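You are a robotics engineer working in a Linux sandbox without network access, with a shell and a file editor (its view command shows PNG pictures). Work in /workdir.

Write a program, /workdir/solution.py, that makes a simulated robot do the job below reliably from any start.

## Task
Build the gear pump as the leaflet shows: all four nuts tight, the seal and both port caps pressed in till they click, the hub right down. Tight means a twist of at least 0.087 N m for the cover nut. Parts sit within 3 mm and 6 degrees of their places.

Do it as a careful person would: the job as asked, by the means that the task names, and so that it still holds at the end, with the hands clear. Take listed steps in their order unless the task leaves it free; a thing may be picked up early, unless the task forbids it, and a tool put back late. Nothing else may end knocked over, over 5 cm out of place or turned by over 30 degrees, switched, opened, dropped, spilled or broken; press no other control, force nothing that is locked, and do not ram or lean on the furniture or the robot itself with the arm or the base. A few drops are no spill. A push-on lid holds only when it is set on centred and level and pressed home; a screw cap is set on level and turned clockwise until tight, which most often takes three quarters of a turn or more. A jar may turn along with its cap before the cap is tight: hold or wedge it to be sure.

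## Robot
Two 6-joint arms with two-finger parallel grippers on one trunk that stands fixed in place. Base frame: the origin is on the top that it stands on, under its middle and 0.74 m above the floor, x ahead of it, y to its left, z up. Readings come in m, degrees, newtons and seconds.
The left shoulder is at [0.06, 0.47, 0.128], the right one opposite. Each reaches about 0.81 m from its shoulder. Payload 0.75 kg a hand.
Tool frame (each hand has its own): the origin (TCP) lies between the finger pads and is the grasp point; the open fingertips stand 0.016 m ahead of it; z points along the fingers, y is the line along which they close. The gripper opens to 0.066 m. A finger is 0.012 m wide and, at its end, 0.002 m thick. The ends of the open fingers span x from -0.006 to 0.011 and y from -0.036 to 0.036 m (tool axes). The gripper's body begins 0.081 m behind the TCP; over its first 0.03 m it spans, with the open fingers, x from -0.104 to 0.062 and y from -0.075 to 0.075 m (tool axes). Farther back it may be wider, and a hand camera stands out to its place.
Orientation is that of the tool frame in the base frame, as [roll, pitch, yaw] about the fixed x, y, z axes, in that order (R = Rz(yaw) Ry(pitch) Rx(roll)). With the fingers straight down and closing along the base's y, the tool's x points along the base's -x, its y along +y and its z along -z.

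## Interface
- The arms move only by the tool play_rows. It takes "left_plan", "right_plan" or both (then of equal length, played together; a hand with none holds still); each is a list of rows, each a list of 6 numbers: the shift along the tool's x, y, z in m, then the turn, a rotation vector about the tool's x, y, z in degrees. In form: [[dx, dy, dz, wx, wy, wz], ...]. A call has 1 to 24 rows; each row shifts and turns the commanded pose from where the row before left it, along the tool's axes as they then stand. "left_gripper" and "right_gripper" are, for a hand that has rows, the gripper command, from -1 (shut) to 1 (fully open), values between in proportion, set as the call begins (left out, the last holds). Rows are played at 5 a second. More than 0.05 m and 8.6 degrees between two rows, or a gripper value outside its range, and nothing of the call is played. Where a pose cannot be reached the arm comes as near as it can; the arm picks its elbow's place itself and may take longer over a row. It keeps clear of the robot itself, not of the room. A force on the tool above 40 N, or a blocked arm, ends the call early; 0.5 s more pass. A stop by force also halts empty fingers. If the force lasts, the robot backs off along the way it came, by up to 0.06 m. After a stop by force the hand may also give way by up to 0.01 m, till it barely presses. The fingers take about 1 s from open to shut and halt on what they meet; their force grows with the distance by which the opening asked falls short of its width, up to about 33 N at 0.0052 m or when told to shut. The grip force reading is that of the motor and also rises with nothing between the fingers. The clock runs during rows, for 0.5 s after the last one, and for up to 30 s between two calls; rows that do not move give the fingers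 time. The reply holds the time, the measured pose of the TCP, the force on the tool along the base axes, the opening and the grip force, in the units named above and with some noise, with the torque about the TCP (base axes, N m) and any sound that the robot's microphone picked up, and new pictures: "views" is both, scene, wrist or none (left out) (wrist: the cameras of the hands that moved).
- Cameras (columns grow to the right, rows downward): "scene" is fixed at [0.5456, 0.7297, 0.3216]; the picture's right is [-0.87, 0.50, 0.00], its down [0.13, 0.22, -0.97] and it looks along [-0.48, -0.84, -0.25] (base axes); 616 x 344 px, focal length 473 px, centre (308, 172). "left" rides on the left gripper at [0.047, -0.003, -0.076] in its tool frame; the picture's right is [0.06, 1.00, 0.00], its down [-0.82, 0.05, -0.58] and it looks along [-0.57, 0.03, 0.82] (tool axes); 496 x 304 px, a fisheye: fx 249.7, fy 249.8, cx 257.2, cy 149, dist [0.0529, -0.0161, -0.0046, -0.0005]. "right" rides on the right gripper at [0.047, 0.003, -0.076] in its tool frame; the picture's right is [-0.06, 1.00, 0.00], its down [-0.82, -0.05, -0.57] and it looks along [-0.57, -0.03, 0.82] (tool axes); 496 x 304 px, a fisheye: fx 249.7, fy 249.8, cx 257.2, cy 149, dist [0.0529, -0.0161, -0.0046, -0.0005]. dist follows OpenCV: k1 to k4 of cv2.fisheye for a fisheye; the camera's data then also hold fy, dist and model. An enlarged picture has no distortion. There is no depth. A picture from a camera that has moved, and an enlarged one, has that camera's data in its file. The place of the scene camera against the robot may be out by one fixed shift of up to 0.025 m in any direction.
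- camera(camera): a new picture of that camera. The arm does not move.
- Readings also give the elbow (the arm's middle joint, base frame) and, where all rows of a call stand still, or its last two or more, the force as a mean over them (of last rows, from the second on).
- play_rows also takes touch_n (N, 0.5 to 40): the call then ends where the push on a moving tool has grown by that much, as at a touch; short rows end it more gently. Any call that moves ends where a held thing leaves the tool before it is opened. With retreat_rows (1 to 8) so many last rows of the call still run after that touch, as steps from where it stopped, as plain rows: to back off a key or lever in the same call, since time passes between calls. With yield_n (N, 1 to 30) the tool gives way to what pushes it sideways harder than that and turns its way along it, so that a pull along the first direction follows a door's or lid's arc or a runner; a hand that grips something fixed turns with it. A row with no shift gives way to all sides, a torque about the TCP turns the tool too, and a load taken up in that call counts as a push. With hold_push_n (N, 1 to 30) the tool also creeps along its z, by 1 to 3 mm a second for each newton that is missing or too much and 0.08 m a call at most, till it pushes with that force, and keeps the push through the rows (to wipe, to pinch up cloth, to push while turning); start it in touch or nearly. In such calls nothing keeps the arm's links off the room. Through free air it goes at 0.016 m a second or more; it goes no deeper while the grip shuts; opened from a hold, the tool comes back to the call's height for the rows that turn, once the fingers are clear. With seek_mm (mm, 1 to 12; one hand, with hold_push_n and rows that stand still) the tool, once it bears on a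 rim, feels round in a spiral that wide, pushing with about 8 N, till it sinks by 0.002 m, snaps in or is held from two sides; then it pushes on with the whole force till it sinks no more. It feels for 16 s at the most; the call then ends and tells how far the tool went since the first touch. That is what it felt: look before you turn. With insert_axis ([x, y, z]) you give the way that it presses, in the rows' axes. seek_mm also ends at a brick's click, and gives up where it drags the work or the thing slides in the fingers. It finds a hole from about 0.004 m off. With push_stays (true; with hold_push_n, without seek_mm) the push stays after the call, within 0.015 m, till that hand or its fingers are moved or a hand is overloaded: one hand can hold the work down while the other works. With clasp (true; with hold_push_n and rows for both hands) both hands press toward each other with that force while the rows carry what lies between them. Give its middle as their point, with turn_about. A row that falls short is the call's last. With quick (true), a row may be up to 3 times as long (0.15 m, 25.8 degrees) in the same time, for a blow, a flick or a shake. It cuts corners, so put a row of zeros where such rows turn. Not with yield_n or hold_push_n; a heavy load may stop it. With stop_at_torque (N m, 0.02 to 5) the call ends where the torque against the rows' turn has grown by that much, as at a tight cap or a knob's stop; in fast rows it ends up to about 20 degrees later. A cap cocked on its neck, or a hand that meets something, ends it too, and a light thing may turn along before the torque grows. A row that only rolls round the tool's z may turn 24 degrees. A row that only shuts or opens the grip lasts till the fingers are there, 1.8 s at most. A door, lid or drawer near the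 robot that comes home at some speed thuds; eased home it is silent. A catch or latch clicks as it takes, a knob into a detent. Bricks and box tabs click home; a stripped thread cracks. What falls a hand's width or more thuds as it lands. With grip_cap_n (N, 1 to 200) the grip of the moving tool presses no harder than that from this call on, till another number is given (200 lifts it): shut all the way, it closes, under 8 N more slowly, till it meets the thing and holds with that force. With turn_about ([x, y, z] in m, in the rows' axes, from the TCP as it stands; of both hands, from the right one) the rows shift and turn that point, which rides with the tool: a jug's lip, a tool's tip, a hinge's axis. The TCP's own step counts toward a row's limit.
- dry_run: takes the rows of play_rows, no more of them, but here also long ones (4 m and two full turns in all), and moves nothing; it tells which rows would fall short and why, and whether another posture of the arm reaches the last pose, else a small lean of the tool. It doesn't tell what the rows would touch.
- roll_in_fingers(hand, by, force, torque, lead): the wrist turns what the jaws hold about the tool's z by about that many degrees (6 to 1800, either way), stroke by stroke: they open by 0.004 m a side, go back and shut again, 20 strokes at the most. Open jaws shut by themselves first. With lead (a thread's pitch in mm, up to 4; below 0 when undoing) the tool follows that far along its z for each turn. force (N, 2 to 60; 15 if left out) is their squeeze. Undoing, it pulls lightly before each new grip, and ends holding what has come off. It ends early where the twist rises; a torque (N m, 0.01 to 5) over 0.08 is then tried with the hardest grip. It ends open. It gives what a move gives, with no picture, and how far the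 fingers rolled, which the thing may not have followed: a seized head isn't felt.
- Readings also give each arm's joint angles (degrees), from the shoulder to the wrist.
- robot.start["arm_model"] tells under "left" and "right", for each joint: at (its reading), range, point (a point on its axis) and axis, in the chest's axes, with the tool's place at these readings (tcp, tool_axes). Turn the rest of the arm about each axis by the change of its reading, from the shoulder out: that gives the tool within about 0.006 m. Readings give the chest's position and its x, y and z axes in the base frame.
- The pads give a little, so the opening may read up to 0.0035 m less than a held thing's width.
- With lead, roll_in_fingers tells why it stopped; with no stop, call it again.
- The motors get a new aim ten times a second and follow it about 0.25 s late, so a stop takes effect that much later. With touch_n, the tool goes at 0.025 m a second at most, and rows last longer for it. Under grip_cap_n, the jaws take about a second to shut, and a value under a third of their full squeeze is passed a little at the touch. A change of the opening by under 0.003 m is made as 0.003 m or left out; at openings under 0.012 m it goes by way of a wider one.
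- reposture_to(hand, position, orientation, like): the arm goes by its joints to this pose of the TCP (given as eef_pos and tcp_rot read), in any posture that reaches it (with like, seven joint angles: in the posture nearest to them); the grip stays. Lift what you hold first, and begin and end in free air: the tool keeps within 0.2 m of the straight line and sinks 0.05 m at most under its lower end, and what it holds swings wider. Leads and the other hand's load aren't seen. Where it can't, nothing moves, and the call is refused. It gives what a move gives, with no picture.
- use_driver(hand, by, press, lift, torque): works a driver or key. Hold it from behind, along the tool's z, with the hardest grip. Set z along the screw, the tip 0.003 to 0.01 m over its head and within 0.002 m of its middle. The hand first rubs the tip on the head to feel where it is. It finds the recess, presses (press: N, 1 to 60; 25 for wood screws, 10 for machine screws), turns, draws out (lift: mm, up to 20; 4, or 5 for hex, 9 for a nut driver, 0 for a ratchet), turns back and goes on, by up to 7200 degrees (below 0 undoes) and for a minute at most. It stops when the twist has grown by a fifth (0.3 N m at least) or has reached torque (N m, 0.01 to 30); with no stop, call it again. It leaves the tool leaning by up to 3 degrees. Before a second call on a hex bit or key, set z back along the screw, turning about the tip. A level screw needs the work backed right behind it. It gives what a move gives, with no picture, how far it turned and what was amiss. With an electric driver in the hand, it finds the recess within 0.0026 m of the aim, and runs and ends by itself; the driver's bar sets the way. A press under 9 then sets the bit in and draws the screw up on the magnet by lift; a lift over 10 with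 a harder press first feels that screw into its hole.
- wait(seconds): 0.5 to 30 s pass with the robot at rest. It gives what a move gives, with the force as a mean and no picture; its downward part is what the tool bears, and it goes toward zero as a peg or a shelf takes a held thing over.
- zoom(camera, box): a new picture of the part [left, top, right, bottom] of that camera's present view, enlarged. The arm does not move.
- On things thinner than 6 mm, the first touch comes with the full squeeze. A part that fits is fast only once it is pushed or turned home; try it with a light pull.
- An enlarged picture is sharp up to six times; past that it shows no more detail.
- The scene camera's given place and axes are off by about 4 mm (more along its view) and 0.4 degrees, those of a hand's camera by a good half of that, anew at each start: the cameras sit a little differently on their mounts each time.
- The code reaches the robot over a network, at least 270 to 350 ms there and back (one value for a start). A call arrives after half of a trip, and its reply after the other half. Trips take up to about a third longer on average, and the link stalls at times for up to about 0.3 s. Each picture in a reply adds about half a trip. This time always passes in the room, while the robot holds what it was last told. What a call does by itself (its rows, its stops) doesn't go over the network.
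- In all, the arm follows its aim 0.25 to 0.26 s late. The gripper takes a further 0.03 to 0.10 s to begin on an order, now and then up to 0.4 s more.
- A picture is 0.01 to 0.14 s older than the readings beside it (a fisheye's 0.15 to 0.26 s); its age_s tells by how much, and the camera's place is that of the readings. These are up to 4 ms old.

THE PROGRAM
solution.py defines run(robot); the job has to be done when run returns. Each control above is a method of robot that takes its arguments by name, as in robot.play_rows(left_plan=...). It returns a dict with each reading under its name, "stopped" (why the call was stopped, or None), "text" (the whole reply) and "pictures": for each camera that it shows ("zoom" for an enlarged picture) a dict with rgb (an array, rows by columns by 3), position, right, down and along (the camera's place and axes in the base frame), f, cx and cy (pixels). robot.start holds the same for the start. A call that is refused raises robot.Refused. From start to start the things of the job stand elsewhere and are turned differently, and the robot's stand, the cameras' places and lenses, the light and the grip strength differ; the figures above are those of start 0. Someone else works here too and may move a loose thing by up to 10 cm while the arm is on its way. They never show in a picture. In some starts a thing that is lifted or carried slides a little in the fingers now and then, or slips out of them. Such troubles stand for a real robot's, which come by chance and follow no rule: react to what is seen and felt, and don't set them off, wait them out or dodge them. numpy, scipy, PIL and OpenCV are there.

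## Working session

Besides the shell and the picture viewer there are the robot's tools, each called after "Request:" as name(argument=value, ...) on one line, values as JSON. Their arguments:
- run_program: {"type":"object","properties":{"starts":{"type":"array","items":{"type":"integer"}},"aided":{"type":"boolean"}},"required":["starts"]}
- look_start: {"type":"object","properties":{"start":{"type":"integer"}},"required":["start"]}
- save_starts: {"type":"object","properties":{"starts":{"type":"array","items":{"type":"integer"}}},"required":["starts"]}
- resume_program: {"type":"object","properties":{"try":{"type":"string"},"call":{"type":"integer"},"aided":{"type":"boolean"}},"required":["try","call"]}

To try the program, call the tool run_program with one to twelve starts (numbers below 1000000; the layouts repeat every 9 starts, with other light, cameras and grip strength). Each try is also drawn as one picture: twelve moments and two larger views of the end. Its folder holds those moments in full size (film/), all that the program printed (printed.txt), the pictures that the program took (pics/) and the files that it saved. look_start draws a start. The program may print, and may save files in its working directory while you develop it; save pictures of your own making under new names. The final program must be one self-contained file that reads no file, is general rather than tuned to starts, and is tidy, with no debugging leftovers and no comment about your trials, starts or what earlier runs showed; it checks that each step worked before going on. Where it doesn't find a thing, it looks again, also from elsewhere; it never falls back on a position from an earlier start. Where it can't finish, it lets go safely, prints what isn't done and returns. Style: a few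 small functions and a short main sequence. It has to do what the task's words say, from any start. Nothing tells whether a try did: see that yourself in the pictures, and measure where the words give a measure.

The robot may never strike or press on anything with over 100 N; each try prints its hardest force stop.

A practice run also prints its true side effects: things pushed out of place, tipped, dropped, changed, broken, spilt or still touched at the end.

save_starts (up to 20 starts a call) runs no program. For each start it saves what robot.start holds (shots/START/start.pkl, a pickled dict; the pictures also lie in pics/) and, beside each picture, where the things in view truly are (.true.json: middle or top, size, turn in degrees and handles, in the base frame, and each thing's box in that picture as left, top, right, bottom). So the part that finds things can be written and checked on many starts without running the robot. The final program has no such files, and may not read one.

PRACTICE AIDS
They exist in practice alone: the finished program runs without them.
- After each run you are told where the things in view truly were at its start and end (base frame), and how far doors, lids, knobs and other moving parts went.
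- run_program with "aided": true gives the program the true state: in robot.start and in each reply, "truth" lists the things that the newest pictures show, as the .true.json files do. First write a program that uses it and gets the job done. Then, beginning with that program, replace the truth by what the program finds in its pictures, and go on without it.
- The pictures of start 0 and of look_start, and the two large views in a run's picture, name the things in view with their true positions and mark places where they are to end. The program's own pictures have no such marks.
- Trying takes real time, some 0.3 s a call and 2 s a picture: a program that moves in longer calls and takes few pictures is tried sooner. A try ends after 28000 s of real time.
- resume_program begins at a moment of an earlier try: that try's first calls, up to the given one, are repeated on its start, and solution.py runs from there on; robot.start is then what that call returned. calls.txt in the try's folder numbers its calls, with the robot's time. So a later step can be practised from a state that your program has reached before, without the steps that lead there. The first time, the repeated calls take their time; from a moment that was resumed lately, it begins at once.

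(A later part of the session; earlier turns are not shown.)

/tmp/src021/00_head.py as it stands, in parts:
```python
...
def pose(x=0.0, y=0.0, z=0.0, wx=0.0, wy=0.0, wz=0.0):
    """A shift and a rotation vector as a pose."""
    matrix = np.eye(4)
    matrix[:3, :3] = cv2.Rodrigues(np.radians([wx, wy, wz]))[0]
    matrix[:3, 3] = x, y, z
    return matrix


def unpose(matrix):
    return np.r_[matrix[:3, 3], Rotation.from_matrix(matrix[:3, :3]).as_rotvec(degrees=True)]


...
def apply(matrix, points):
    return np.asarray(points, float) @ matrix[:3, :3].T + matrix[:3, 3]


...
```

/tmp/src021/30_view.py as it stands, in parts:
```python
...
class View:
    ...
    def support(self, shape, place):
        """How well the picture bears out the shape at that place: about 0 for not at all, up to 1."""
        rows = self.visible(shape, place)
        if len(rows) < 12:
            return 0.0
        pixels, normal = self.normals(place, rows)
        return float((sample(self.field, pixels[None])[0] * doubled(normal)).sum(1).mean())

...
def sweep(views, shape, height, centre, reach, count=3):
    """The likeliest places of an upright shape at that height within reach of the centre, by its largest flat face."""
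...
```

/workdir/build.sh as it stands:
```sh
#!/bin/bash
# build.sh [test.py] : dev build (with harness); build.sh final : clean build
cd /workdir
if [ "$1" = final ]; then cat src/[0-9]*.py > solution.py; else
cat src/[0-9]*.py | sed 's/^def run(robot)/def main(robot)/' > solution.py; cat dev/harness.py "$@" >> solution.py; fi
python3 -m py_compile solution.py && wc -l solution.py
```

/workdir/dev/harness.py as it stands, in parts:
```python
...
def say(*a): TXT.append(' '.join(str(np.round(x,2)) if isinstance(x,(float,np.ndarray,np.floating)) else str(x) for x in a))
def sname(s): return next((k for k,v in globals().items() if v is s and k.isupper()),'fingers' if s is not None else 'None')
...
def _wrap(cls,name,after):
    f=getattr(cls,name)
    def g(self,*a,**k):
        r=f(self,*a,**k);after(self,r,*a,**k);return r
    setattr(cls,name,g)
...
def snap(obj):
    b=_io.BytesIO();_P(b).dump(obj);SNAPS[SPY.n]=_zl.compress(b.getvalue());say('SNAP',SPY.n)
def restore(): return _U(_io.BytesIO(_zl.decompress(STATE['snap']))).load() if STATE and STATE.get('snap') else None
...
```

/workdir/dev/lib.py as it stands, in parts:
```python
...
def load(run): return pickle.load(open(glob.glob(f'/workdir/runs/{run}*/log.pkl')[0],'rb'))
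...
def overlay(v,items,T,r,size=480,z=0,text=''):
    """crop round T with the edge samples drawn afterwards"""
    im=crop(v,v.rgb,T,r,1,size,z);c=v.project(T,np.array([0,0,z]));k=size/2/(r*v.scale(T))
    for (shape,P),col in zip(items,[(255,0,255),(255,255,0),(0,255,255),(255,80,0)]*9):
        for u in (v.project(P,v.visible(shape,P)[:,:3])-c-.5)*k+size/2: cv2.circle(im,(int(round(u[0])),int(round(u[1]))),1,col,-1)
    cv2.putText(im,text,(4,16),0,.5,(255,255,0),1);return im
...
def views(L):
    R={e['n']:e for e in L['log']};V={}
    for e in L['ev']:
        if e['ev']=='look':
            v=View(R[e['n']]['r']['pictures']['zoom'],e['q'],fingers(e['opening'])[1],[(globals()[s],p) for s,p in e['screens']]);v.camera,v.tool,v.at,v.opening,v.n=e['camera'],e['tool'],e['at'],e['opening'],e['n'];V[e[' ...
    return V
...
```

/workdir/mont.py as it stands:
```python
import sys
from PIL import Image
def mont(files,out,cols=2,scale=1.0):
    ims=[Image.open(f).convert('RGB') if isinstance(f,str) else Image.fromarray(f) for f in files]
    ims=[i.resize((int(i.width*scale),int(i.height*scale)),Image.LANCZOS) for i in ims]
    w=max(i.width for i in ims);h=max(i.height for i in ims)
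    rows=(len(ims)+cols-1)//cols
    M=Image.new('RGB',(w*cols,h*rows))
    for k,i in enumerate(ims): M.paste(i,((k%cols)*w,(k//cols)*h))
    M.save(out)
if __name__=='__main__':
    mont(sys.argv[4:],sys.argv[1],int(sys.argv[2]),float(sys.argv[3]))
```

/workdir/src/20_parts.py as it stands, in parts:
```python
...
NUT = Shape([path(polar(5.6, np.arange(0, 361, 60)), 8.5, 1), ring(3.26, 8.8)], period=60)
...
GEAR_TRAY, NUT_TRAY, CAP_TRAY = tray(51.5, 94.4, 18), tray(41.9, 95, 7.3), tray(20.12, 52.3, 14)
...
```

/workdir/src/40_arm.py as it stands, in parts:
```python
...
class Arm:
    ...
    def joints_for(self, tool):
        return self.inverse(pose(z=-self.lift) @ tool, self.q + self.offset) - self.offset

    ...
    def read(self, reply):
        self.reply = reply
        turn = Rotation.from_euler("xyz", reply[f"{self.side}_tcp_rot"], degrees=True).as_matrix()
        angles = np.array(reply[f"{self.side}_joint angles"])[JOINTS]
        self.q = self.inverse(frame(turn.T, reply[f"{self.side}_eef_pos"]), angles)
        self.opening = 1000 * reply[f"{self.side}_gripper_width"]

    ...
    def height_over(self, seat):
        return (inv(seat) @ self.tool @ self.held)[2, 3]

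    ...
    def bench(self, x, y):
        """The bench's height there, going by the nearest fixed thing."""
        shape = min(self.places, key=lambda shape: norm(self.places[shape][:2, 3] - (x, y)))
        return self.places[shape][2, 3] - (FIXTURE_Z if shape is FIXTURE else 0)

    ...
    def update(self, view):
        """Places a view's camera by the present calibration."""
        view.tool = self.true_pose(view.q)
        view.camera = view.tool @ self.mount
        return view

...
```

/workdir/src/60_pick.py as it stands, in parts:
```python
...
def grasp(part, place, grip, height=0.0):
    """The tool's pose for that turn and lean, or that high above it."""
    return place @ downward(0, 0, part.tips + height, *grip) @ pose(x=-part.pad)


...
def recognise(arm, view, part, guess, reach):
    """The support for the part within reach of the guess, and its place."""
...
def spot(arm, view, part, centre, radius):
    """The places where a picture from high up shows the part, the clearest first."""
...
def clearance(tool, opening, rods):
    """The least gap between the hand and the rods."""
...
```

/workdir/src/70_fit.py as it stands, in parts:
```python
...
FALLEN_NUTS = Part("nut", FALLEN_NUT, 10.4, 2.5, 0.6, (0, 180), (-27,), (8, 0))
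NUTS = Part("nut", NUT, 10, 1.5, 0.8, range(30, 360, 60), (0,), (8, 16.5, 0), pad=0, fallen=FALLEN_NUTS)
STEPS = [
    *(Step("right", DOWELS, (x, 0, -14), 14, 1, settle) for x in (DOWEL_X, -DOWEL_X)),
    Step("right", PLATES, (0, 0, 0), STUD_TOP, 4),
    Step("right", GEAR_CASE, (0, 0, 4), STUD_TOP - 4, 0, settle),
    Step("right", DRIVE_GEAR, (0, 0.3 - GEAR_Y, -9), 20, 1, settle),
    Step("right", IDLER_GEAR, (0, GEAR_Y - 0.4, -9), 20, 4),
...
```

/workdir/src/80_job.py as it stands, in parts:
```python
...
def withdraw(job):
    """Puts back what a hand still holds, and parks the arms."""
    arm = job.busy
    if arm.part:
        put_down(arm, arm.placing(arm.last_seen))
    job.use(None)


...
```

```bash
cd /workdir && cat src/70_fit.py src/80_job.py
```

```text
# ---------------------------------------------------------------- fitting the parts

HOPS = [(0, 0, 0), (1, 0, 0), (-1, 0, 0), (0, 0, 1), (0, 0, -1), (0, 1, 0), (0, -1, 0), (1, 1, -1), (-1, -1, 1),
        (1, -1, 1), (-1, 1, -1), (2, 0, 0), (-2, 0, 0), (0, 0, 2), (0, 0, -2)]


@dataclass(eq=False)
class Step:
    """Where a part's foot belongs in the fixture, and how far above that it first meets something and is let go."""
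    side: str
    part: Part
    seat: tuple
    mouth: float
    stop: float
    home: object = None     # what is done before it is let go
    finish: object = None   # and after


def look_in_hand(arm, grasped):
    """Corrects the held part's place in the fingers by a picture: it may have slid along them."""
    shape = arm.part.shape
    view = look_at(arm, shape, arm.tool @ grasped, 16)
    pads = view.tool @ pose(arm.part.pad, 0, TIP - 4)
    guesses = [view.tool @ pose(z=slide) @ grasped for slide in (0, -2.5, 2.5, 5, 7.5)]
    places = [view.fit(shape, guess, [0.4, 0.3, 1.2, 0.3, 1.5, 2.5], 0.7, pads)[0] for guess in guesses]
    best = max(places, key=lambda place: view.support(shape, place) - 0.02 * norm((place - guesses[0])[:3, 3]))
    arm.held = inv(view.tool) @ best


def lower(arm, seat, mouth, stop):
    """Takes the held part down its seat's axis, with a push where it binds. Tells whether it got to the stop."""
    height, pace = max(mouth - 5.5, stop), 1.5
    while True:
        tool = arm.placing(seat, height)
        arm.move(tool, pace=pace)
        if arm.miss(tool)[2] > 2 and arm.height_over(seat) < mouth - 2.5:
            arm.move(tool, push=max(13 - arm.miss(tool)[2], 3))
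            arm.move(tool, pace=pace)
        if arm.miss(tool)[2] > 2.5 or height == stop:
            return arm.miss(tool)[2] <= 2.5
        height, pace = max(height - 12, stop), 2.2


def insert(arm, step, seat):
    """Feels the held part onto its seat, beside the first aim if need be, and lets it go there."""
    part, grasped = step.part, arm.held
    swing = wrap(arm.facing + (15 if part.shape is NUT else 0) - yaw(arm.placing(seat)))
    seat = seat @ pose(wz=swing - wrap(swing, part.shape.period or 1))
    arm.travel(arm.placing(seat, max(step.mouth + 15, STUD_TOP + 5 - step.seat[2] - part.tips)))
    for along, across, turn in HOPS:
        look_in_hand(arm, grasped)
        aim = pose(*apply(pose(wz=yaw(arm.tool)), (along, across, 0))) @ seat @ pose(wz=turn * part.play)
        arm.arrive(arm.placing(aim, step.mouth + 5))
        if lower(arm, aim, step.mouth, step.stop) and (not step.home or step.home(arm, aim)):
            return let_go(arm)
        arm.move(arm.placing(aim, step.mouth + 9), pace=4)
    raise Trouble(f"the {part.name} does not go in")


def settle(arm, seat):
    """Sets the part down with a light push."""
    arm.move(arm.placing(seat), push=6)
    arm.move(arm.placing(seat, arm.height_over(seat)))
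    return True


def push_till_click(arm, tool):
    """Pushes down toward that pose, harder each time, till there is a click and once more."""
    for force in 6, 12, 18, 24, 29, 33, 33:
        home = arm.clicked
        arm.move(pose(z=arm.miss(tool)[2] - 0.5) @ tool, push=force - 6 * home)
        if home:
            break
    arm.move(pose(z=arm.miss(tool)[2]) @ tool)
    return arm.clicked


def press(arm, seat):
    return push_till_click(arm, arm.placing(seat))


def press_rim(arm, seat):
    """Presses the seal in with a fingertip on either side of the shaft, so that it stays round."""
    tool = downward(*seat[:2, 3], seat[2, 3] + SEAL.top, arm.facing) @ pose(x=-3.5)
    arm.move(pose(z=20) @ tool, pace=4)
    arm.grip(15)
    arm.arrive(pose(z=12) @ tool)
    arm.move(pose(z=7) @ tool, pace=1.5)
    if not push_till_click(arm, tool):
        raise Trouble("the seal does not click")


def start_thread(arm, seat):
    arm.move(arm.placing(seat, 6), pace=1, push=3)
    arm.roll(wrap(yaw(arm.tool) - 60))
    arm.turned = 0
    return True


def screw(arm, seat):
    """Runs the nut down its stud with the fingers, half a turn at a time, till it is tight."""
    arm.move(downward(*seat[:2, 3], seat[2, 3] + 5.5, 60), pace=2, opening=18)
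    arm.way = np.full(6, 0.5)
    arm.play([arm.goal + arm.lag(arm.goal)])
    idle, twist = [0.07], 0
    for _ in range(20):
        arm.roll(-180)
        arm.grip(0)
        width, end = arm.opening, arm.turned + 180
        while arm.turned < end:
            by = min(end - arm.turned, 180 if arm.turned < 1980 else 30 if twist < 0.04 else 10)
            arm.turned += by
            arm.roll(by)
            reading = arm.reply[f"{arm.side}_wrist_torque"][2]
            twist = reading - np.median(idle)
            if twist > 0.15 or twist > 0.07 and arm.opening > width + 0.35:
                arm.roll(-3)
                return arm.grip(18)
            if twist < 0.04:
                idle.append(reading)
        arm.grip(18)
    raise Trouble("the nut does not come tight")


DOWELS = Part("dowel", DOWEL, 8, 32, 0.4)
PLATES = Part("wear plate", PLATE, 56, -3, 0.75, (90, 270), rests=(16, 0), play=0.8)
GEAR_CASE = Part("gear case", CASE, 56, 4, 0.75, (90, 270), play=0.8)
DRIVE_GEAR = Part("drive gear", DRIVE, 12, 48, 0.5)
IDLER_GEAR = Part("idler gear", IDLER, 12, 36, 0.5, play=4)
FRONT_COVER = Part("front cover", COVER, 56, 4, 0.75, (90, 270), play=0.8)
WASHERS = Part("washer", WASHER, 16.7, -2.5, 0.7)
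FALLEN_NUTS = Part("nut", FALLEN_NUT, 10.4, 2.5, 0.6, (0, 180), (-27,), (8, 0))
NUTS = Part("nut", NUT, 10, 1.5, 0.8, range(30, 360, 60), (0,), (8, 16.5, 0), pad=0, fallen=FALLEN_NUTS)

STEPS = [
    *(Step("right", DOWELS, (x, 0, -14), 14, 1, settle) for x in (DOWEL_X, -DOWEL_X)),
    Step("right", PLATES, (0, 0, 0), STUD_TOP, 4),
    Step("right", GEAR_CASE, (0, 0, 4), STUD_TOP - 4, 0, settle),
    Step("right", DRIVE_GEAR, (0, 0.3 - GEAR_Y, -9), 20, 1, settle),
    Step("right", IDLER_GEAR, (0, GEAR_Y - 0.4, -9), 20, 4),
    Step("right", PLATES, (0, 0, 24), SHAFT_TOP - 24, 4),
    Step("left", FRONT_COVER, (0, 0, 28), SHAFT_TOP - 28, 0, settle),
    *(Step("left", WASHERS, (x, y, 48), STUD_TOP - 48, 4) for x, y in STUDS),
    *(Step("left", NUTS, (x, y, 51), STUD_TOP - 51, 7, start_thread, screw) for x, y in STUDS),
    Step("right", Part("red cap", RED_CAP, 15.6, 8, 0.45), (-PORT_X, PORT_Y, 43), 5, 4.5, press),
    Step("right", Part("blue cap", BLUE_CAP, 17.6, 8, 0.45), (PORT_X, PORT_Y, 43), 5, 4.5, press),
    Step("right", Part("seal", SEAL, 22, 8.5, 0.7, squeeze=5), (0, -GEAR_Y, 40), SHAFT_TOP - 40, 9.5, finish=press_rim),
    Step("left", Part("hub", HUB, 29.3, 4, 0.6, play=5), (0, -GEAR_Y, 57.3), SHAFT_TOP - 57.3, 1, settle),
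]


# ---------------------------------------------------------------- the job

class Job:
    """The arms, what is still in the trays, and what has been fitted (in the fixture's frame)."""

    def __init__(self, robot):
        self.arms = {side: Arm(robot, side) for side in ("left", "right")}
        self.busy, self.fitted, self.slots = None, {}, {}
        for tray_shape, slots in SLOTS.items():
            for shape, slot in slots:
                self.slots.setdefault(shape, []).append((tray_shape, slot))

    def use(self, side):
        """Parks the other arm and gives this one; with no side, parks both."""
        if self.busy and self.busy.side != side:
            self.busy.travel(downward(300, 430 * self.busy.sign, 200, self.busy.facing), OPEN)
        self.busy = self.arms.get(side)
        return self.busy

    def screens(self, arm):
        base = arm.places[FIXTURE]
        return [(FIXTURE, base)] + [(step.part.shape, base @ place) for step, place in self.fitted.items()]

    def seat(self, arm, step):
        """The step's seat as this arm finds it. The idler and the hub are turned to suit the drive gear."""
        drive = sum(yaw(place) for done, place in self.fitted.items() if done.part is DRIVE_GEAR)
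        return arm.places[FIXTURE] @ pose(*step.seat, wz={IDLER: 15 - drive, HUB: drive}.get(step.part.shape, 0))


def inspect(job, arm, step, seat, least):
    """Looks at the seat, from a second side if need be. Gives the part's place if it is seen on the seat's axis."""
    shape = step.part.shape
    turns = np.arange(0, shape.period, 3) if shape in (NUT, IDLER, DRIVE) else (-9, 0, 9) if shape is HUB else (0,)
    for side in 0, 45:
        arm.move(downward(*seat[:2, 3], SAFE_Z - 5, arm.facing + side) @ pose(x=10), opening=OPEN)
        view = look_at(arm, shape, seat, 20, job.screens(arm))
        guesses = variants(seat, turns, np.arange(0, step.mouth + 1, 2))
        support, place = view.search(shape, guesses, [0.5, 0.5, 2, 0.3, 0.3, 4], 0.8)
        if support > least and (place - seat)[2, 3] > -2.5:
            return place
    return None


def work(job, arm, step, seat, in_place):
    """Fetches and fits the part, as far as that is still to do. Tells whether all went well."""
    try:
        if not in_place:
            if not arm.part:
                fetch(job, arm, step.part, seat)
            insert(arm, step, seat)
        if step.finish:
            step.finish(arm, seat)
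        return True
    except Trouble as trouble:
        print(f"{trouble}; trying again")
        return False


def install(job, step):
    """Does one step till the part is seen to sit on its seat."""
    arm, part, place = job.use(step.side), step.part, None
    seat, arm.last_seen = job.seat(arm, step), None
    for _ in range(5):
        done = work(job, arm, step, seat, in_place=step.finish and place is not None)
        if not arm.part and arm.opening < 14:
            arm.grip(18)
        rise(arm)
        place = None if arm.part else inspect(job, arm, step, seat, part.sure * (0.5 if done else 0.85))
        if place is not None:
            if (place - seat)[2, 3] < (2.5 if part.large else 5.5) and (done or step.home in (None, settle) and not step.finish):
                job.fitted[step] = inv(arm.places[FIXTURE]) @ pose(*seat[:3, 3], wz=yaw(place))
                return
            if not step.finish:
                pick(job, arm, part, place, seat)
    raise Trouble(f"the {part.name} could not be fitted")


def withdraw(job):
    """Puts back what a hand still holds, and parks the arms."""
    arm = job.busy
    if arm.part:
        put_down(arm, arm.placing(arm.last_seen))
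    job.use(None)


def run(robot):
    job = Job(robot)
    try:
        for side in job.arms:
            survey(job.use(side))
        for step in STEPS:
            install(job, step)
    except (Trouble, robot.Refused) as trouble:
        print(f"Stopped: {trouble}. Not fitted:", ", ".join(step.part.name for step in STEPS if step not in job.fitted))
    try:
        withdraw(job)
    except (Trouble, robot.Refused) as trouble:
        print(f"The arm could not be parked: {trouble}")
```

```bash
cd /workdir && cat dev/harness.py dev/j.py dev/mkstate.py dev/sum.py tr.sh dev/lib.py
```

```text
# ---------------------------------------------------------------- dev harness
import pickle as _pk, time as _tm, traceback as _tb, base64 as _b64, zlib as _zl
np.set_printoptions(precision=2,suppress=True,linewidth=200)
LOG=[];EV=[];TXT=[]
def say(*a): TXT.append(' '.join(str(np.round(x,2)) if isinstance(x,(float,np.ndarray,np.floating)) else str(x) for x in a))
def sname(s): return next((k for k,v in globals().items() if v is s and k.isupper()),'fingers' if s is not None else 'None')
class Spy:
    def __init__(s,r): s._r=r;s.start=r.start;s.Refused=r.Refused;s.n=0;s.clock=r.start.get('clock',0)
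    def __getattr__(s,k):
        def f(**kw):
            s.n+=1
            try: r=getattr(s._r,k)(**kw)
            except s.Refused as e: say('REFUSED',k,e);LOG.append(dict(call=k,kw=kw,n=s.n,refused=str(e)));raise
            LOG.append(dict(call=k,kw=kw,n=s.n,r=r));s.clock=r.get('clock',s.clock)
            if k not in('zoom','camera','dry_run'):
                ex=[l for l in r['text'].split('\n') if not l.startswith(('clock','left_','right_','chest','left joints','right joints'))]
                if ex: say('   #',s.n,k,' | '.join(ex)[:400])
            return r
        return f
def _wrap(cls,name,after):
    f=getattr(cls,name)
    def g(self,*a,**k):
        r=f(self,*a,**k);after(self,r,*a,**k);return r
    setattr(cls,name,g)
def _rep(arm,tag,T,k):
    e=arm.miss(T);R=arm.reply;h=arm.side
    say(f'  {arm.robot.n} t{arm.robot.clock} {h[0]} {tag}',np.round(apply(T,(0,0,16)),1),'err',np.round(e,1),np.round(unpose(arm.tool@inv(T))[3:],1),'F',R[h+'_force'],'w',round(arm.opening,1),{a:b for a,b in k.items() if a in('push',)} or '')
    EV.append(dict(ev='move',tag=tag,n=arm.robot.n,side=h,goal=arm.goal,q=arm.q,aim=arm.aim,way=arm.way,k=k,T=T,tool=arm.tool))
def _moved(arm,r,*tools,**k): _rep(arm,'mv',tools[-1],k)
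def _arrived(arm,r,tool,*a,**k): _rep(arm,'ARR',tool,k)
def _gripped(arm,r,o,*a,**k): say(f'  {arm.robot.n} grip {o:.1f} -> w {arm.opening:.1f} f',arm.reply[arm.side+'_grasp_force'],np.round(apply(arm.tool,(0,0,16)),1))
_wrap(Arm,'arrive',_arrived);_wrap(Arm,'grip',_gripped)
def _looked(arm,v,*a,**k):
    v.n=arm.robot.n;say(f'  {v.n} look f{v.focal:.0f}');EV.append(dict(ev='look',n=v.n,side=arm.side,camera=v.camera,tool=v.tool,q=v.q,opening=arm.opening,at=a[0],screens=[(sname(s),p) for s,p in v.screens]))
DEPTH=[0]
def _rec(v,shape,guess,place,tag):
    EV.append(dict(ev='fit',n=v.n,shape=sname(shape),guess=guess,place=place,camera=v.camera,tool=v.tool,opening=getattr(v,'opening',66),screens=[(sname(s),p) for s,p in v.screens]))
    u=unpose(level(place));say(f'    {tag}@{v.n}',sname(shape),np.round(u[[0,1,2,5]],1),'d',np.round(unpose(inv(guess)@place),1),'sup',v.support(shape,place))
def _fitted(v,r,shape,place,*a,**k):
    if sname(shape)!='fingers' and not DEPTH[0]: _rec(v,shape,place,r[0],'fit')
_s0=View.search
def _s1(v,shape,guesses,*a,**k):
    DEPTH[0]+=1
    try: r=_s0(v,shape,guesses,*a,**k)
    finally: DEPTH[0]-=1
    _rec(v,shape,guesses[len(guesses)//2],r[1],'search');return r
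View.search=_s1
def _noted(arm,r,*a): say('    cal',arm.offset,unpose(inv(arm.given_mount)@arm.mount),float(arm.lift),'last',np.round(arm.misfit[-6:],1),'rms',float(arm.misfit.std()))
_wrap(Arm,'move',_moved);_wrap(Arm,'look',_looked);_wrap(View,'fit',_fitted);_wrap(Arm,'note',_noted)
_l0=Arm.look
def _l1(arm,*a,**k):
    v=_l0(arm,*a,**k);v.opening=arm.opening;return v
Arm.look=_l1
import io as _io
STATE=None;SNAPS={}
class _P(_pk.Pickler):
    def persistent_id(s,o):
        if o is SPY: return 'SPY'
        if type(o).__name__=='Step': return ('STEP',STEPS.index(o))
        if type(o).__name__=='Part': return ('PART',[x.part for x in STEPS].index(o))
        if type(o).__name__=='Shape':
            n=sname(o);return n if n!='fingers' else None
        if isinstance(o,type) and o.__name__ in('Arm','View','Shape','Part','Job'): return o.__name__
class _U(_pk.Unpickler):
    def persistent_load(s,n): return globals()[n] if isinstance(n,str) else STEPS[n[1]] if n[0]=='STEP' else STEPS[n[1]].part
def snap(obj):
    b=_io.BytesIO();_P(b).dump(obj);SNAPS[SPY.n]=_zl.compress(b.getvalue());say('SNAP',SPY.n)
def restore(): return _U(_io.BytesIO(_zl.decompress(STATE['snap']))).load() if STATE and STATE.get('snap') else None
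def dump():
    _pk.dump(dict(log=LOG,ev=EV,start=SPY.start,snaps=SNAPS),open('log.pkl','wb'));open('trace.txt','w').write('\n'.join(TXT)+'\n')
def run(robot):
    global SPY,STATE
    SPY=Spy(robot);t=_tm.time()
    if robot.start['clock']>0:
        STATE=_pk.loads(_zl.decompress(_b64.b64decode(STATE_B64)));SPY.n=STATE['n']
        SPY.start=dict(STATE['start'],**{k:v for k,v in robot.start.items() if k not in('pictures','arm_model')})
    try: main(SPY)
    except Exception: print(_tb.format_exc()[-900:]);say(_tb.format_exc())
    finally: print('calls',SPY.n,'clock',SPY.clock,'real',round(_tm.time()-t));dump()
_i0=install
def install(job,step):
    snap(job);say('STEP',STEPS.index(step),step.part.name,'t',SPY.clock);_i0(job,step)
_m0=main
def main(robot):
    job=restore()
    if job is None: return _m0(robot)
    for a in job.arms.values(): a.read(robot.start)
    for step in STEPS:
        if step not in job.fitted: install(job,step)
    job.use(None)
_r0=restore
def restore():
    job=_r0()
    if job:
        for a in job.arms.values(): a.__dict__.setdefault('clicked',False)
    return job
import sys,glob,pickle,zlib,base64
L=pickle.load(open(glob.glob(f'/workdir/runs/{sys.argv[1]}*/log.pkl')[0],'rb'));n=int(sys.argv[2])
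st=dict(L['start']);st['pictures']={k:{a:b for a,b in p.items() if a!='rgb'} for k,p in st['pictures'].items()}
s=base64.b64encode(zlib.compress(pickle.dumps(dict(start=st,n=n,snap=L.get('snaps',{}).get(n))))).decode()
open('/workdir/dev/state.py','w').write(f'STATE_B64="{s}"\n');print(len(s),sorted(L.get('snaps',{})))
import sys,glob,re
def c(s): return re.sub(r'\[ ','[',re.sub(r' +',' ',s)).replace('-0. ','0 ').replace('. ',' ').replace('.]',']').replace(' ]',']')
for run in sys.argv[1:]:
  for d in sorted(glob.glob(f'/workdir/runs/{run}*')):
    print('==',d.split('/')[-1]);T=open(d+'/trace.txt').read()
    for blk in T.split('\nSTEP ')[1:]:
        L=blk.split('\n');o=L[0];held=False;pre=[];hand=[];arr=0
        for l in L:
            m=re.search(r'(fit|search)@(\d+) (\w+) .* d (\[.*\]) sup ([-\d.]+)',l)
            if 'grip 0.0' in l and not held: held=True;w=re.search(r'w ([\d.]+)',l)[1];pre.append('w'+w)
            if m and not held and m[1]=='search': pre.append(m[5])
            if m and held and m[1]=='fit': hand.append(c(m[4])+m[5])
            if l.startswith('CHECK'): hand.append('CHK '+c(l[l.index(' 0.'):]) if ' 0.' in l else l)
            if re.search('#|TROUBLE',l): hand.append(c(l)[:110])
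        print(o,' '.join(pre[-5:]),'|',' '.join(hand)[:330])
#!/bin/bash
# compact trace: tr.sh RUN [sed-range] 
sed -n "${2:-1,\$}p" /workdir/runs/$1*/trace.txt | sed -E 's/  */ /g; s/\[ /[/g; s/ \]/]/g; s/-0\. /0 /g; s/\. / /g; s/\.\]/]/g; s/,//g; s/ t[0-9.]+ / /' | cut -c1-${3:-170}
"""loads the source pieces for offline work"""
import glob,pickle,sys,os,time
sys.path.insert(0,'/workdir')
from mont import mont
from scipy.optimize import least_squares
for _f in sorted(glob.glob('/workdir/src/[0-9]*.py')): exec(compile(open(_f).read(),_f,'exec'))
np.set_printoptions(precision=2,suppress=True,linewidth=200)
def load(run): return pickle.load(open(glob.glob(f'/workdir/runs/{run}*/log.pkl')[0],'rb'))
def camT(p): return frame([p['right'],p['down'],p['along']],p['position'])
def draw(v,shape,T,sc=1,col=(255,0,255),im=None):
    if im is None: im=cv2.resize(v.rgb,None,fx=sc,fy=sc,interpolation=cv2.INTER_CUBIC)
    for u in (v.project(T,v.visible(shape,T)[:,:3])+.5)*sc-.5:
        x,y=int(round(u[0])),int(round(u[1]));im[y:y+1+(sc>1),x:x+1+(sc>1)]=col
    return im
def crop(v,im,T,r,sc,size=480,z=0):
    c=(v.project(T,np.array([0,0,z]))+.5)*sc;h=r*v.scale(T)*sc
    M=np.array([[size/2/h,0,size/2-c[0]*size/2/h],[0,size/2/h,size/2-c[1]*size/2/h]]);return cv2.warpAffine(im,M,(size,size),flags=cv2.INTER_CUBIC)
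def overlay(v,items,T,r,size=480,z=0,text=''):
    """crop round T with the edge samples drawn afterwards"""
    im=crop(v,v.rgb,T,r,1,size,z);c=v.project(T,np.array([0,0,z]));k=size/2/(r*v.scale(T))
    for (shape,P),col in zip(items,[(255,0,255),(255,255,0),(0,255,255),(255,80,0)]*9):
        for u in (v.project(P,v.visible(shape,P)[:,:3])-c-.5)*k+size/2: cv2.circle(im,(int(round(u[0])),int(round(u[1]))),1,col,-1)
    cv2.putText(im,text,(4,16),0,.5,(255,255,0),1);return im
def bundle(views,Ts,model,par,free,spread,widths=(4,3,2,1.5,1.2,1,1,1,1),prior=1.0):
    par=dict(par);p0=dict(par);Ts=list(Ts);T0=list(Ts);n=len(Ts)
    for w in widths:
        S=model(par);obs=[]
        for v,T in zip(views,Ts):
            eye=apply(inv(T),v.camera[:3,3]);H=S.hulls;S.hulls=[];allr=S.samples(eye);S.hulls=H;vis=v.visible(S,T)
            idx=np.array([np.abs(allr-r).sum(1).argmin() for r in vis]);px,nn=v.normals(T,vis);o,wt=v.offsets(px,nn,w);obs.append((idx,px+o[:,None]*nn,nn,np.sqrt(wt)/w,eye,len(allr),allr))
        dR=[]
        for k in free:
            d=[]
            for sg in(1e-3,-1e-3):
                S2=model(dict(par,**{k:par[k]+sg}));S2.hulls=[];d=[S2.samples(o[4]) for o in obs]
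                if all(len(a)==o[5] for a,o in zip(d,obs)): d=[(a-o[6])[:,:3]/sg for a,o in zip(d,obs)];break
            dR.append(d)
        def f(x):
            r=[]
            for i,(v,T,o) in enumerate(zip(views,Ts,obs)):
                P=o[6][:,:3]+sum(x[6*n+j]*dR[j][i] for j in range(len(free)));TT=T@pose(*x[6*i:6*i+6])
                r+=[((v.project(TT,P[o[0]])-o[1])*o[2]).sum(1)*o[3],unpose(inv(T0[i])@TT)/spread]
            return np.r_[np.concatenate(r),[(par[k]+x[6*n+j]-p0[k])/prior for j,k in enumerate(free)]]
        s=least_squares(f,np.zeros(6*n+len(free)),max_nfev=4)
        for j,k in enumerate(free): par[k]+=s.x[6*n+j]
        Ts=[T@pose(*s.x[6*i:6*i+6]) for i,T in enumerate(Ts)]
    print({k:round(float(par[k]),2) for k in free},'support',[round(v.support(model(par),T),2) for v,T in zip(views,Ts)]);return Ts,par
def views(L):
    R={e['n']:e for e in L['log']};V={}
    for e in L['ev']:
        if e['ev']=='look':
            v=View(R[e['n']]['r']['pictures']['zoom'],e['q'],fingers(e['opening'])[1],[(globals()[s],p) for s,p in e['screens']]);v.camera,v.tool,v.at,v.opening,v.n=e['camera'],e['tool'],e['at'],e['opening'],e['n'];V[e['n']]=v
    return V
def fits(L,n): return [e for e in L['ev'] if e['ev']=='fit' and e['n']==n]
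def sheet(L,ns,cols=4,size=300,out='/tmp/a.png',dots=True):
    V=views(L);ims=[]
    for n in ns:
        v=V[n];im=cv2.resize(v.rgb,(size,size),interpolation=cv2.INTER_AREA);k=size/v.rgb.shape[0]
        last={}
        for e in fits(L,n): last[e['shape']]=e
        for e,col in zip(last.values() if dots else (),[(255,0,255),(0,255,255),(255,255,0)]*3):
            for u in (v.project(e['place'],v.visible(globals()[e['shape']],e['place'])[:,:3])+.5)*k: im[int(u[1]),int(u[0])]=col
        cv2.putText(im,str(n),(3,14),0,.5,(255,255,0),1);ims.append(im)
    mont(ims,out,cols)
def recal(L,side,V,good=0.7,verbose=True,start=None,skip=()):
    class Rb: start=L['start']
    arm=Arm(Rb,side);mine=[e['n'] for e in L['ev'] if e['ev']=='look' and e['side']==side];arm.opening=V[mine[0]].opening
    find_fingers(arm,[V[n] for n in mine[:3]]);done=set();cal=arm.calibrate;k=0;arm.ns=[]
    for e in L['ev'][::1]:
        if e['ev']!='fit' or e['n'] not in mine or (e['n'],e['shape']) in done or e['n'] in skip or not e['shape'].endswith(('FIXTURE','TRAY')): continue
        v=V[e['n']];S=globals()[e['shape']];v.camera,v.tool=e['camera'],e['tool']
        if v.support(S,e['place'])<good or len(v.visible(S,e['place']))<100: continue
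        done.add((e['n'],e['shape']));P,I=v.fit(S,e['place'],LOOSE);k+=1;arm.calibrate=cal if k<3 else (lambda:0);arm.note(v,S,P,I);arm.ns.append(e['n'])
    cal();cal()
    if verbose: print(side,arm.offset,round(arm.lift,1),unpose(inv(arm.given_mount)@arm.mount),{n:unpose(p)[[0,1,2,5]] for n in globals() for s,p in arm.places.items() if globals()[n] is s and n.isupper()})
    arm.shift={}
    for n in mine:
        old=next(e for e in L['ev'] if e['ev']=='look' and e['n']==n)['camera'];arm.update(V[n]);D=arm.shift[n]=V[n].camera@inv(old);V[n].screens=[(s,D@p) for s,p in V[n].screens]
    return arm
def shared(V,ns,T,model,par,free,spread=(.25,.25,.25,.15,.15,.4),widths=(6,4,3,2,1.5,1.2,1.2),prior=1.0):
    """one common place (x,y,yaw free via ox,oy,oa) for several views"""
    def m(p):
        S=model(p);P=pose(p['ox'],p['oy'],0,wz=p['oa']);S2=Shape([np.c_[apply(P,S.edges[:,:3]),S.edges[:,3:]@P[:3,:3].T]],[(*apply(P,(x,y,0))[:2],r,a,b) for x,y,r,a,b in S.rods]);S2.hulls=[np.c_[h[:,:3]@P[:3,:3].T,h[:,3]-h[:,:3]@P[:3,:3].T@P[:3,3]] for h in S.hulls];return S2
    Ts,p=bundle([V[n] for n in ns],[T]*len(ns),m,dict(par,ox=0,oy=0,oa=0),free+['ox','oy','oa'],np.array(spread),widths,prior)
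    return [t@pose(p['ox'],p['oy'],0,wz=p['oa']) for t in Ts],p
```

```bash
cd /workdir && cat > dev/j.py <<'EOF'
_i0=install
def install(job,step):
    snap(job);say('STEP',STEPS.index(step),step.part.name,'t',SPY.clock);_i0(job,step)
_m0=main
def main(robot):
    job=restore()
    if job is None: return _m0(robot)
    for a in job.arms.values(): a.read(robot.start)
    try:
        for step in STEPS:
            if step not in job.fitted: install(job,step)
    except (Trouble,robot.Refused) as t: print('Stopped',t)
    withdraw(job)
EOF
python3 - <<'EOF'
p='/workdir/dev/harness.py';s=open(p).read()
s=s.replace("""        if type(o).__name__=='Part': return ('PART',[x.part for x in STEPS].index(o))
""","""        if type(o).__name__=='Part': return ('PART',[x.part for x in STEPS].index(o)) if sname(o)=='fingers' else sname(o)
""")
s=s.replace("import io as _io\n","""import builtins as _bi
def print(*a): say('TROUBLE',*a);_bi.print(f'[{SPY.n}]',*a)
def _rolled(arm,r,by): say(f'  {arm.robot.n} roll {by:.0f} turned {arm.turned} T',arm.reply[arm.side+'_wrist_torque'][2],'w',round(arm.opening,1),np.round(apply(arm.tool,(0,0,16)),1))
_wrap(Arm,'roll',_rolled)
def _reached(arm,r,*tools): say(f'  {arm.robot.n} reach',r,np.round(apply(tools[-1],(0,0,16))),'q',np.round(arm.joints_for(tools[-1])))
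_wrap(Arm,'reaches',_reached)
def _after(name,fn):
    f=globals()[name]
    def g(*a,**k):
        t=_tm.process_time();r=f(*a,**k);fn(r,_tm.process_time()-t,*a,**k);return r
    globals()[name]=g
_after('inspect',lambda r,t,job,arm,step,seat,least: say('CHECK',step.part.name,'least',least,None if r is None else np.round(unpose(inv(seat)@r),1)))
_after('choose_grip',lambda r,t,arm,part,place,seat,opening,rods: say('  GRIP',part.name,r,'clear',None if r is None else float(clearance(grasp(part,place,r),opening,rods)),'cpu',t))
_after('spot',lambda r,t,arm,view,part,centre,radius: say('  SPOT',sname(part.shape),np.round(centre),[np.round(p[:3,3]).tolist() for p in r],'cpu',t))
_after('look_in_hand',lambda r,t,arm,grasped: say('  HAND',np.round(unpose(arm.held@inv(grasped))[3:],1),np.round((arm.held-grasped)[:3,3],1)))
_after('pick',lambda r,t,job,arm,part,guess,seat: say('  PICK',part.name,r))
_after('lower',lambda r,t,arm,seat,mouth,stop: say('  LOWER',r,float(arm.height_over(seat))))
import io as _io
""")
s=s.replace("print(_tb.format_exc()[-900:]);say","_bi.print(_tb.format_exc()[-900:]);say").replace("finally: print(","finally: _bi.print(")
open(p,'w').write(s)
EOF
./build.sh dev/j.py; ls runs | tail -30; nproc; cat dev/a3.py dev/p1.py
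```

```text
1308 solution.py
008_start11
008_start12
009_start0
010_start0
011_start1
012_start0
013_start0
014_start0
015_start0
016_start0
017_start0
018_start0
019_start4
020_start4
020_start5
021_start0
021_start4
021_start5
021_start8
022_start4
023_start4
024_start0
024_start1
024_start2
024_start3
024_start4
024_start5
024_start6
024_start7
024_start8
2
from lib import *
L=load(sys.argv[1]);sheet(L,[int(a) for a in sys.argv[3:]],4,int(sys.argv[2]))
def dry(arm,*tools):
    ts=[arm.forward(arm.aim)[0]]+[arm.forward(arm.joints_for(t))[0] for t in tools]
    rows=[(unpose(inv(a)@b)/[1000,1000,1000,1,1,1]).tolist() for a,b in zip(ts,ts[1:])]
    try: return arm.robot.dry_run(**{arm.side+'_plan':rows})['text'].replace('\n',' | ')[:330]
    except arm.robot.Refused as e: return 'REFUSED '+str(e)
def main(robot):
    job=Job(robot);T={}
    def seen():
        for r in [robot.start]+[e['r'] for e in LOG if 'r' in e]:
            for t in r.get('truth',[]): T[(t['name'],tuple(np.round(t['centre'],2)))]=t
    def at(arm,t): return arm.places[FIXTURE]@pose(-115,-15,-30)@pose(t['centre'][0]*1000,t['centre'][1]*1000,0,wz=t['yaw']-90)
    arm=job.use('left');survey(arm);snap(job)
    for y in (-47,47): look_down(arm,*apply(arm.places[NUT_TRAY],(10,y,0))[:2],75)
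    seen()
    for k,t in T.items():
        if k[0]=='cover nut' and t['tilt']>5:
            g=at(arm,t)@pose(z=8);say('NUT',t);arm.travel(downward(*g[:2,3],42,90));look_at(arm,NUT,g,24)
            arm.travel(downward(*g[:2,3],35,20));look_at(arm,NUT,g,14)
    arm.travel(downward(140,160,130,90));arm.look(pose(0,40,60),130)
    for k,t in T.items():
        if k[0] in('front cover','coupling hub'):
            g=at(arm,t);say(k[0],g[:2,3],yaw(g))
            for turn in (90,270):
                tool=g@downward(0,0,4,turn)@pose(x=-3);say('  turn',turn,arm.joints_for(tool),dry(arm,pose(x=100,z=130)@tool,pose(z=130)@tool,pose(z=45)@tool,tool))
    if abs(next(t for k,t in T.items() if k[0]=='front cover')['centre'][0]+.039)<.003:
        for az in (90,-90,180,0):
            for x in (-40,0,40):
                for y in (140,110,80,50):
                    tool=downward(x,y,10,az);say('  P',az,x,y,dry(arm,pose(y=100)@tool,tool)[:150])
    arm=job.use('right');survey(arm);snap(job);seen()
    for k,t in T.items():
        if k[0]=='wear plate' and t['centre'][1]>-.25:
            g=at(arm,t)@pose(z=16);say('PLATE',t);look_down(arm,140,-120)
            arm.travel(downward(*g[:2,3],70,-90));look_at(arm,PLATE,g,24)
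            if t['tilt']>5:
                arm.travel(downward(*g[:2,3],70,-150));look_at(arm,PLATE,g,24)
                arm.travel(downward(*g[:2,3],70,-30));look_at(arm,PLATE,g,24)
    job.use(None)
```

```bash
cd /workdir/dev && cat > t30.py <<'EOF'
from lib import *
class FA:
    """fake arm for offline tests"""
    def __init__(s,L,side,n=None):
        best=None
        s.side=side;s.sign=1 if side=='left' else -1;s.facing=90*s.sign
        import io,zlib
        class U(pickle.Unpickler):
            def persistent_load(self,k):
                if k=='SPY': return None
                return globals()[k] if isinstance(k,str) else None
        ks=sorted(L['snaps']);job=U(io.BytesIO(zlib.decompress(L['snaps'][ks[-1]]))).load()
        s.arm=job.arms[side];s.job=job
def getarm(L,side): return FA(L,side).arm
if __name__=='__main__':
    L=load('024_start3');V=views(L);arm=getarm(L,'left')
    print({k:np.round(unpose(p),1) for k,p in zip('abc',arm.places.values())})
    ims=[]
    for n,y in (22,-47),(24,47):
        v=arm.update(V[n]);c=apply(arm.places[NUT_TRAY],(10,y,0))[:2]
        for kind in NUTS,FALLEN_NUTS:
            t=time.time();r=spot(arm,v,kind,c,75);print(n,kind.shape is NUT,[(np.round(unpose(p)[[0,1,2,5]],1),round(v.support(kind.shape,p),2)) for p in r],round(time.time()-t,1))
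            for p in r: ims.append(overlay(v,[(kind.shape,p)],p,14,240,5,f'{n} {v.support(kind.shape,p):.2f}'))
            for rest in kind.rests: print('   rest',rest,[(round(s,2),np.round(p[:2,3]).tolist()) for s,p in sweep([v],kind.shape,arm.bench(*c)+rest,c,75,4)])
    for n in 30,32:
        v=arm.update(V[n]);g=v.at@pose(z=-4.4)
        for kind in NUTS,FALLEN_NUTS:
            for a in (0,45,90,135):
                s,p=recognise(arm,v,kind,pose(*g[:2,3],8,wz=a),10);print(n,kind.shape is NUT,a,round(s,2),np.round(unpose(p),1))
            ims.append(overlay(v,[(kind.shape,p)],p,14,240,5,f'{n} {s:.2f}'))
    mont(ims,'/tmp/a.png',5)
EOF
python3 t30.py; grep NUT ../runs/024_start3/trace.txt | grep -v search | head -3
```

```text
{'a': array([110.6,  13.7,  29.4,   0. ,   0. ,  -0. ]), 'b': array([140.6, 238.6,  -0. ,   0. ,   0. ,   0. ])}
22 True [(array([161.6, 230.4,   7.9,  41. ]), 0.98), (array([152.2, 166.1,   8. ,  18.9]), 0.96)] 2.0
   rest 8 [(np.float64(0.48), [162.0, 230.0]), (np.float64(0.48), [152.0, 166.0]), (np.float64(0.33), [174.0, 155.0]), (np.float64(0.27), [163.0, 170.0])]
   rest 16.5 [(np.float64(0.48), [161.0, 232.0]), (np.float64(0.47), [152.0, 170.0]), (np.float64(0.32), [173.0, 159.0]), (np.float64(0.27), [151.0, 173.0])]
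   rest 0 [(np.float64(0.48), [162.0, 229.0]), (np.float64(0.48), [153.0, 163.0]), (np.float64(0.34), [175.0, 152.0]), (np.float64(0.29), [151.0, 166.0])]
22 False [] 2.8
   rest 8 [(np.float64(0.37), [152.0, 165.0]), (np.float64(0.37), [162.0, 230.0]), (np.float64(0.32), [87.0, 216.0]), (np.float64(0.32), [176.0, 155.0])]
   rest 0 [(np.float64(0.38), [152.0, 162.0]), (np.float64(0.38), [162.0, 229.0]), (np.float64(0.32), [86.0, 213.0]), (np.float64(0.29), [177.0, 151.0])]
24 True [(array([156.9, 294.4,  -0. ,  33.4]), 0.96), (array([161.1, 234.3,  16.4,  40.8]), 0.96)] 2.2
   rest 8 [(np.float64(0.48), [162.0, 230.0]), (np.float64(0.47), [157.0, 297.0]), (np.float64(0.32), [88.0, 214.0]), (np.float64(0.31), [79.0, 215.0])]
   rest 16.5 [(np.float64(0.48), [161.0, 234.0]), (np.float64(0.47), [156.0, 299.0]), (np.float64(0.31), [89.0, 218.0]), (np.float64(0.31), [162.0, 226.0])]
   rest 0 [(np.float64(0.47), [162.0, 226.0]), (np.float64(0.47), [157.0, 295.0]), (np.float64(0.31), [162.0, 219.0]), (np.float64(0.3), [107.0, 325.0])]
24 False [] 3.0
   rest 8 [(np.float64(0.4), [157.0, 297.0]), (np.float64(0.39), [162.0, 229.0]), (np.float64(0.32), [87.0, 214.0]), (np.float64(0.31), [161.0, 308.0])]
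   rest 0 [(np.float64(0.39), [162.0, 225.0]), (np.float64(0.39), [157.0, 295.0]), (np.float64(0.33), [86.0, 209.0]), (np.float64(0.31), [161.0, 306.0])]
30 True 0 0.42 [166.  249.4  16.4  -0.    0.    1.6]
30 True 45 0.35 [166.  249.3  16.3   0.    0.   57.7]
30 True 90 0.36 [165.9 249.2  16.4   0.    0.  112.8]
30 True 135 0.39 [166.  249.5  16.4   0.   -0.  120.8]
30 False 0 0.29 [167.5 245.   -0.   -0.    0.   17.5]
30 False 45 0.69 [165.8 245.7   8.1   0.   -0.   56.7]
30 False 90 0.69 [165.8 245.6   8.    0.   -0.   57.9]
30 False 135 0.35 [165.9 245.5   7.9   0.    0.  130.8]
32 True 0 0.35 [165.  243.1  -0.1   0.   -0.   27. ]
32 True 45 0.32 [168.1 244.8   8.    0.   -0.   42.7]
32 True 90 0.36 [165.  243.1  -0.1   0.    0.   88.1]
32 True 135 0.36 [165.  243.1  -0.    0.    0.  147.8]
32 False 0 0.12 [167.  242.4   8.    0.   -0.   -7.6]
32 False 45 0.75 [166.  245.5   8.3   0.   -0.1  54.7]
32 False 90 0.62 [166.2 245.7   8.   -0.    0.   59.5]
32 False 135 0.38 [163.6 243.5  -0.1   0.    0.  144. ]
    fit@20 NUT_TRAY [140.5 238.5  -0.5   0.1] d [ 0. -0. -0. -0.  0. -0.] sup 0.97
NUT {'name': 'cover nut', 'centre': [0.166, 0.232, 0.013], 'size': [0.01, 0.012, 0.009], 'yaw': -20.0, 'tilt': 180, 'foot_top_z': [0.008, 0.017]}
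NUT {'name': 'cover nut', 'centre': [0.171, 0.247, 0.013], 'size': [0.01, 0.012, 0.009], 'yaw': -34.0, 'tilt': 90, 'foot_top_z': [0.006, 0.021]}
```

View /tmp/a.png

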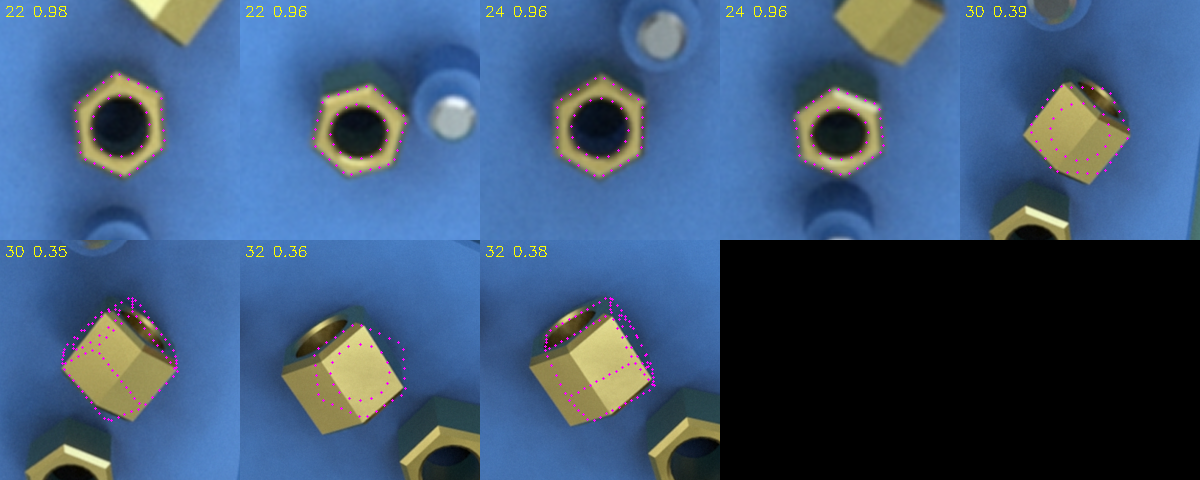

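```bash
cd /workdir/dev && python3 - <<'EOF'
from lib import *
L=load('024_start3');V=views(L)
mont([V[n].rgb for n in (22,24,30,32)],'/tmp/b.png',2)
EOF
```

```text
(no output)
```

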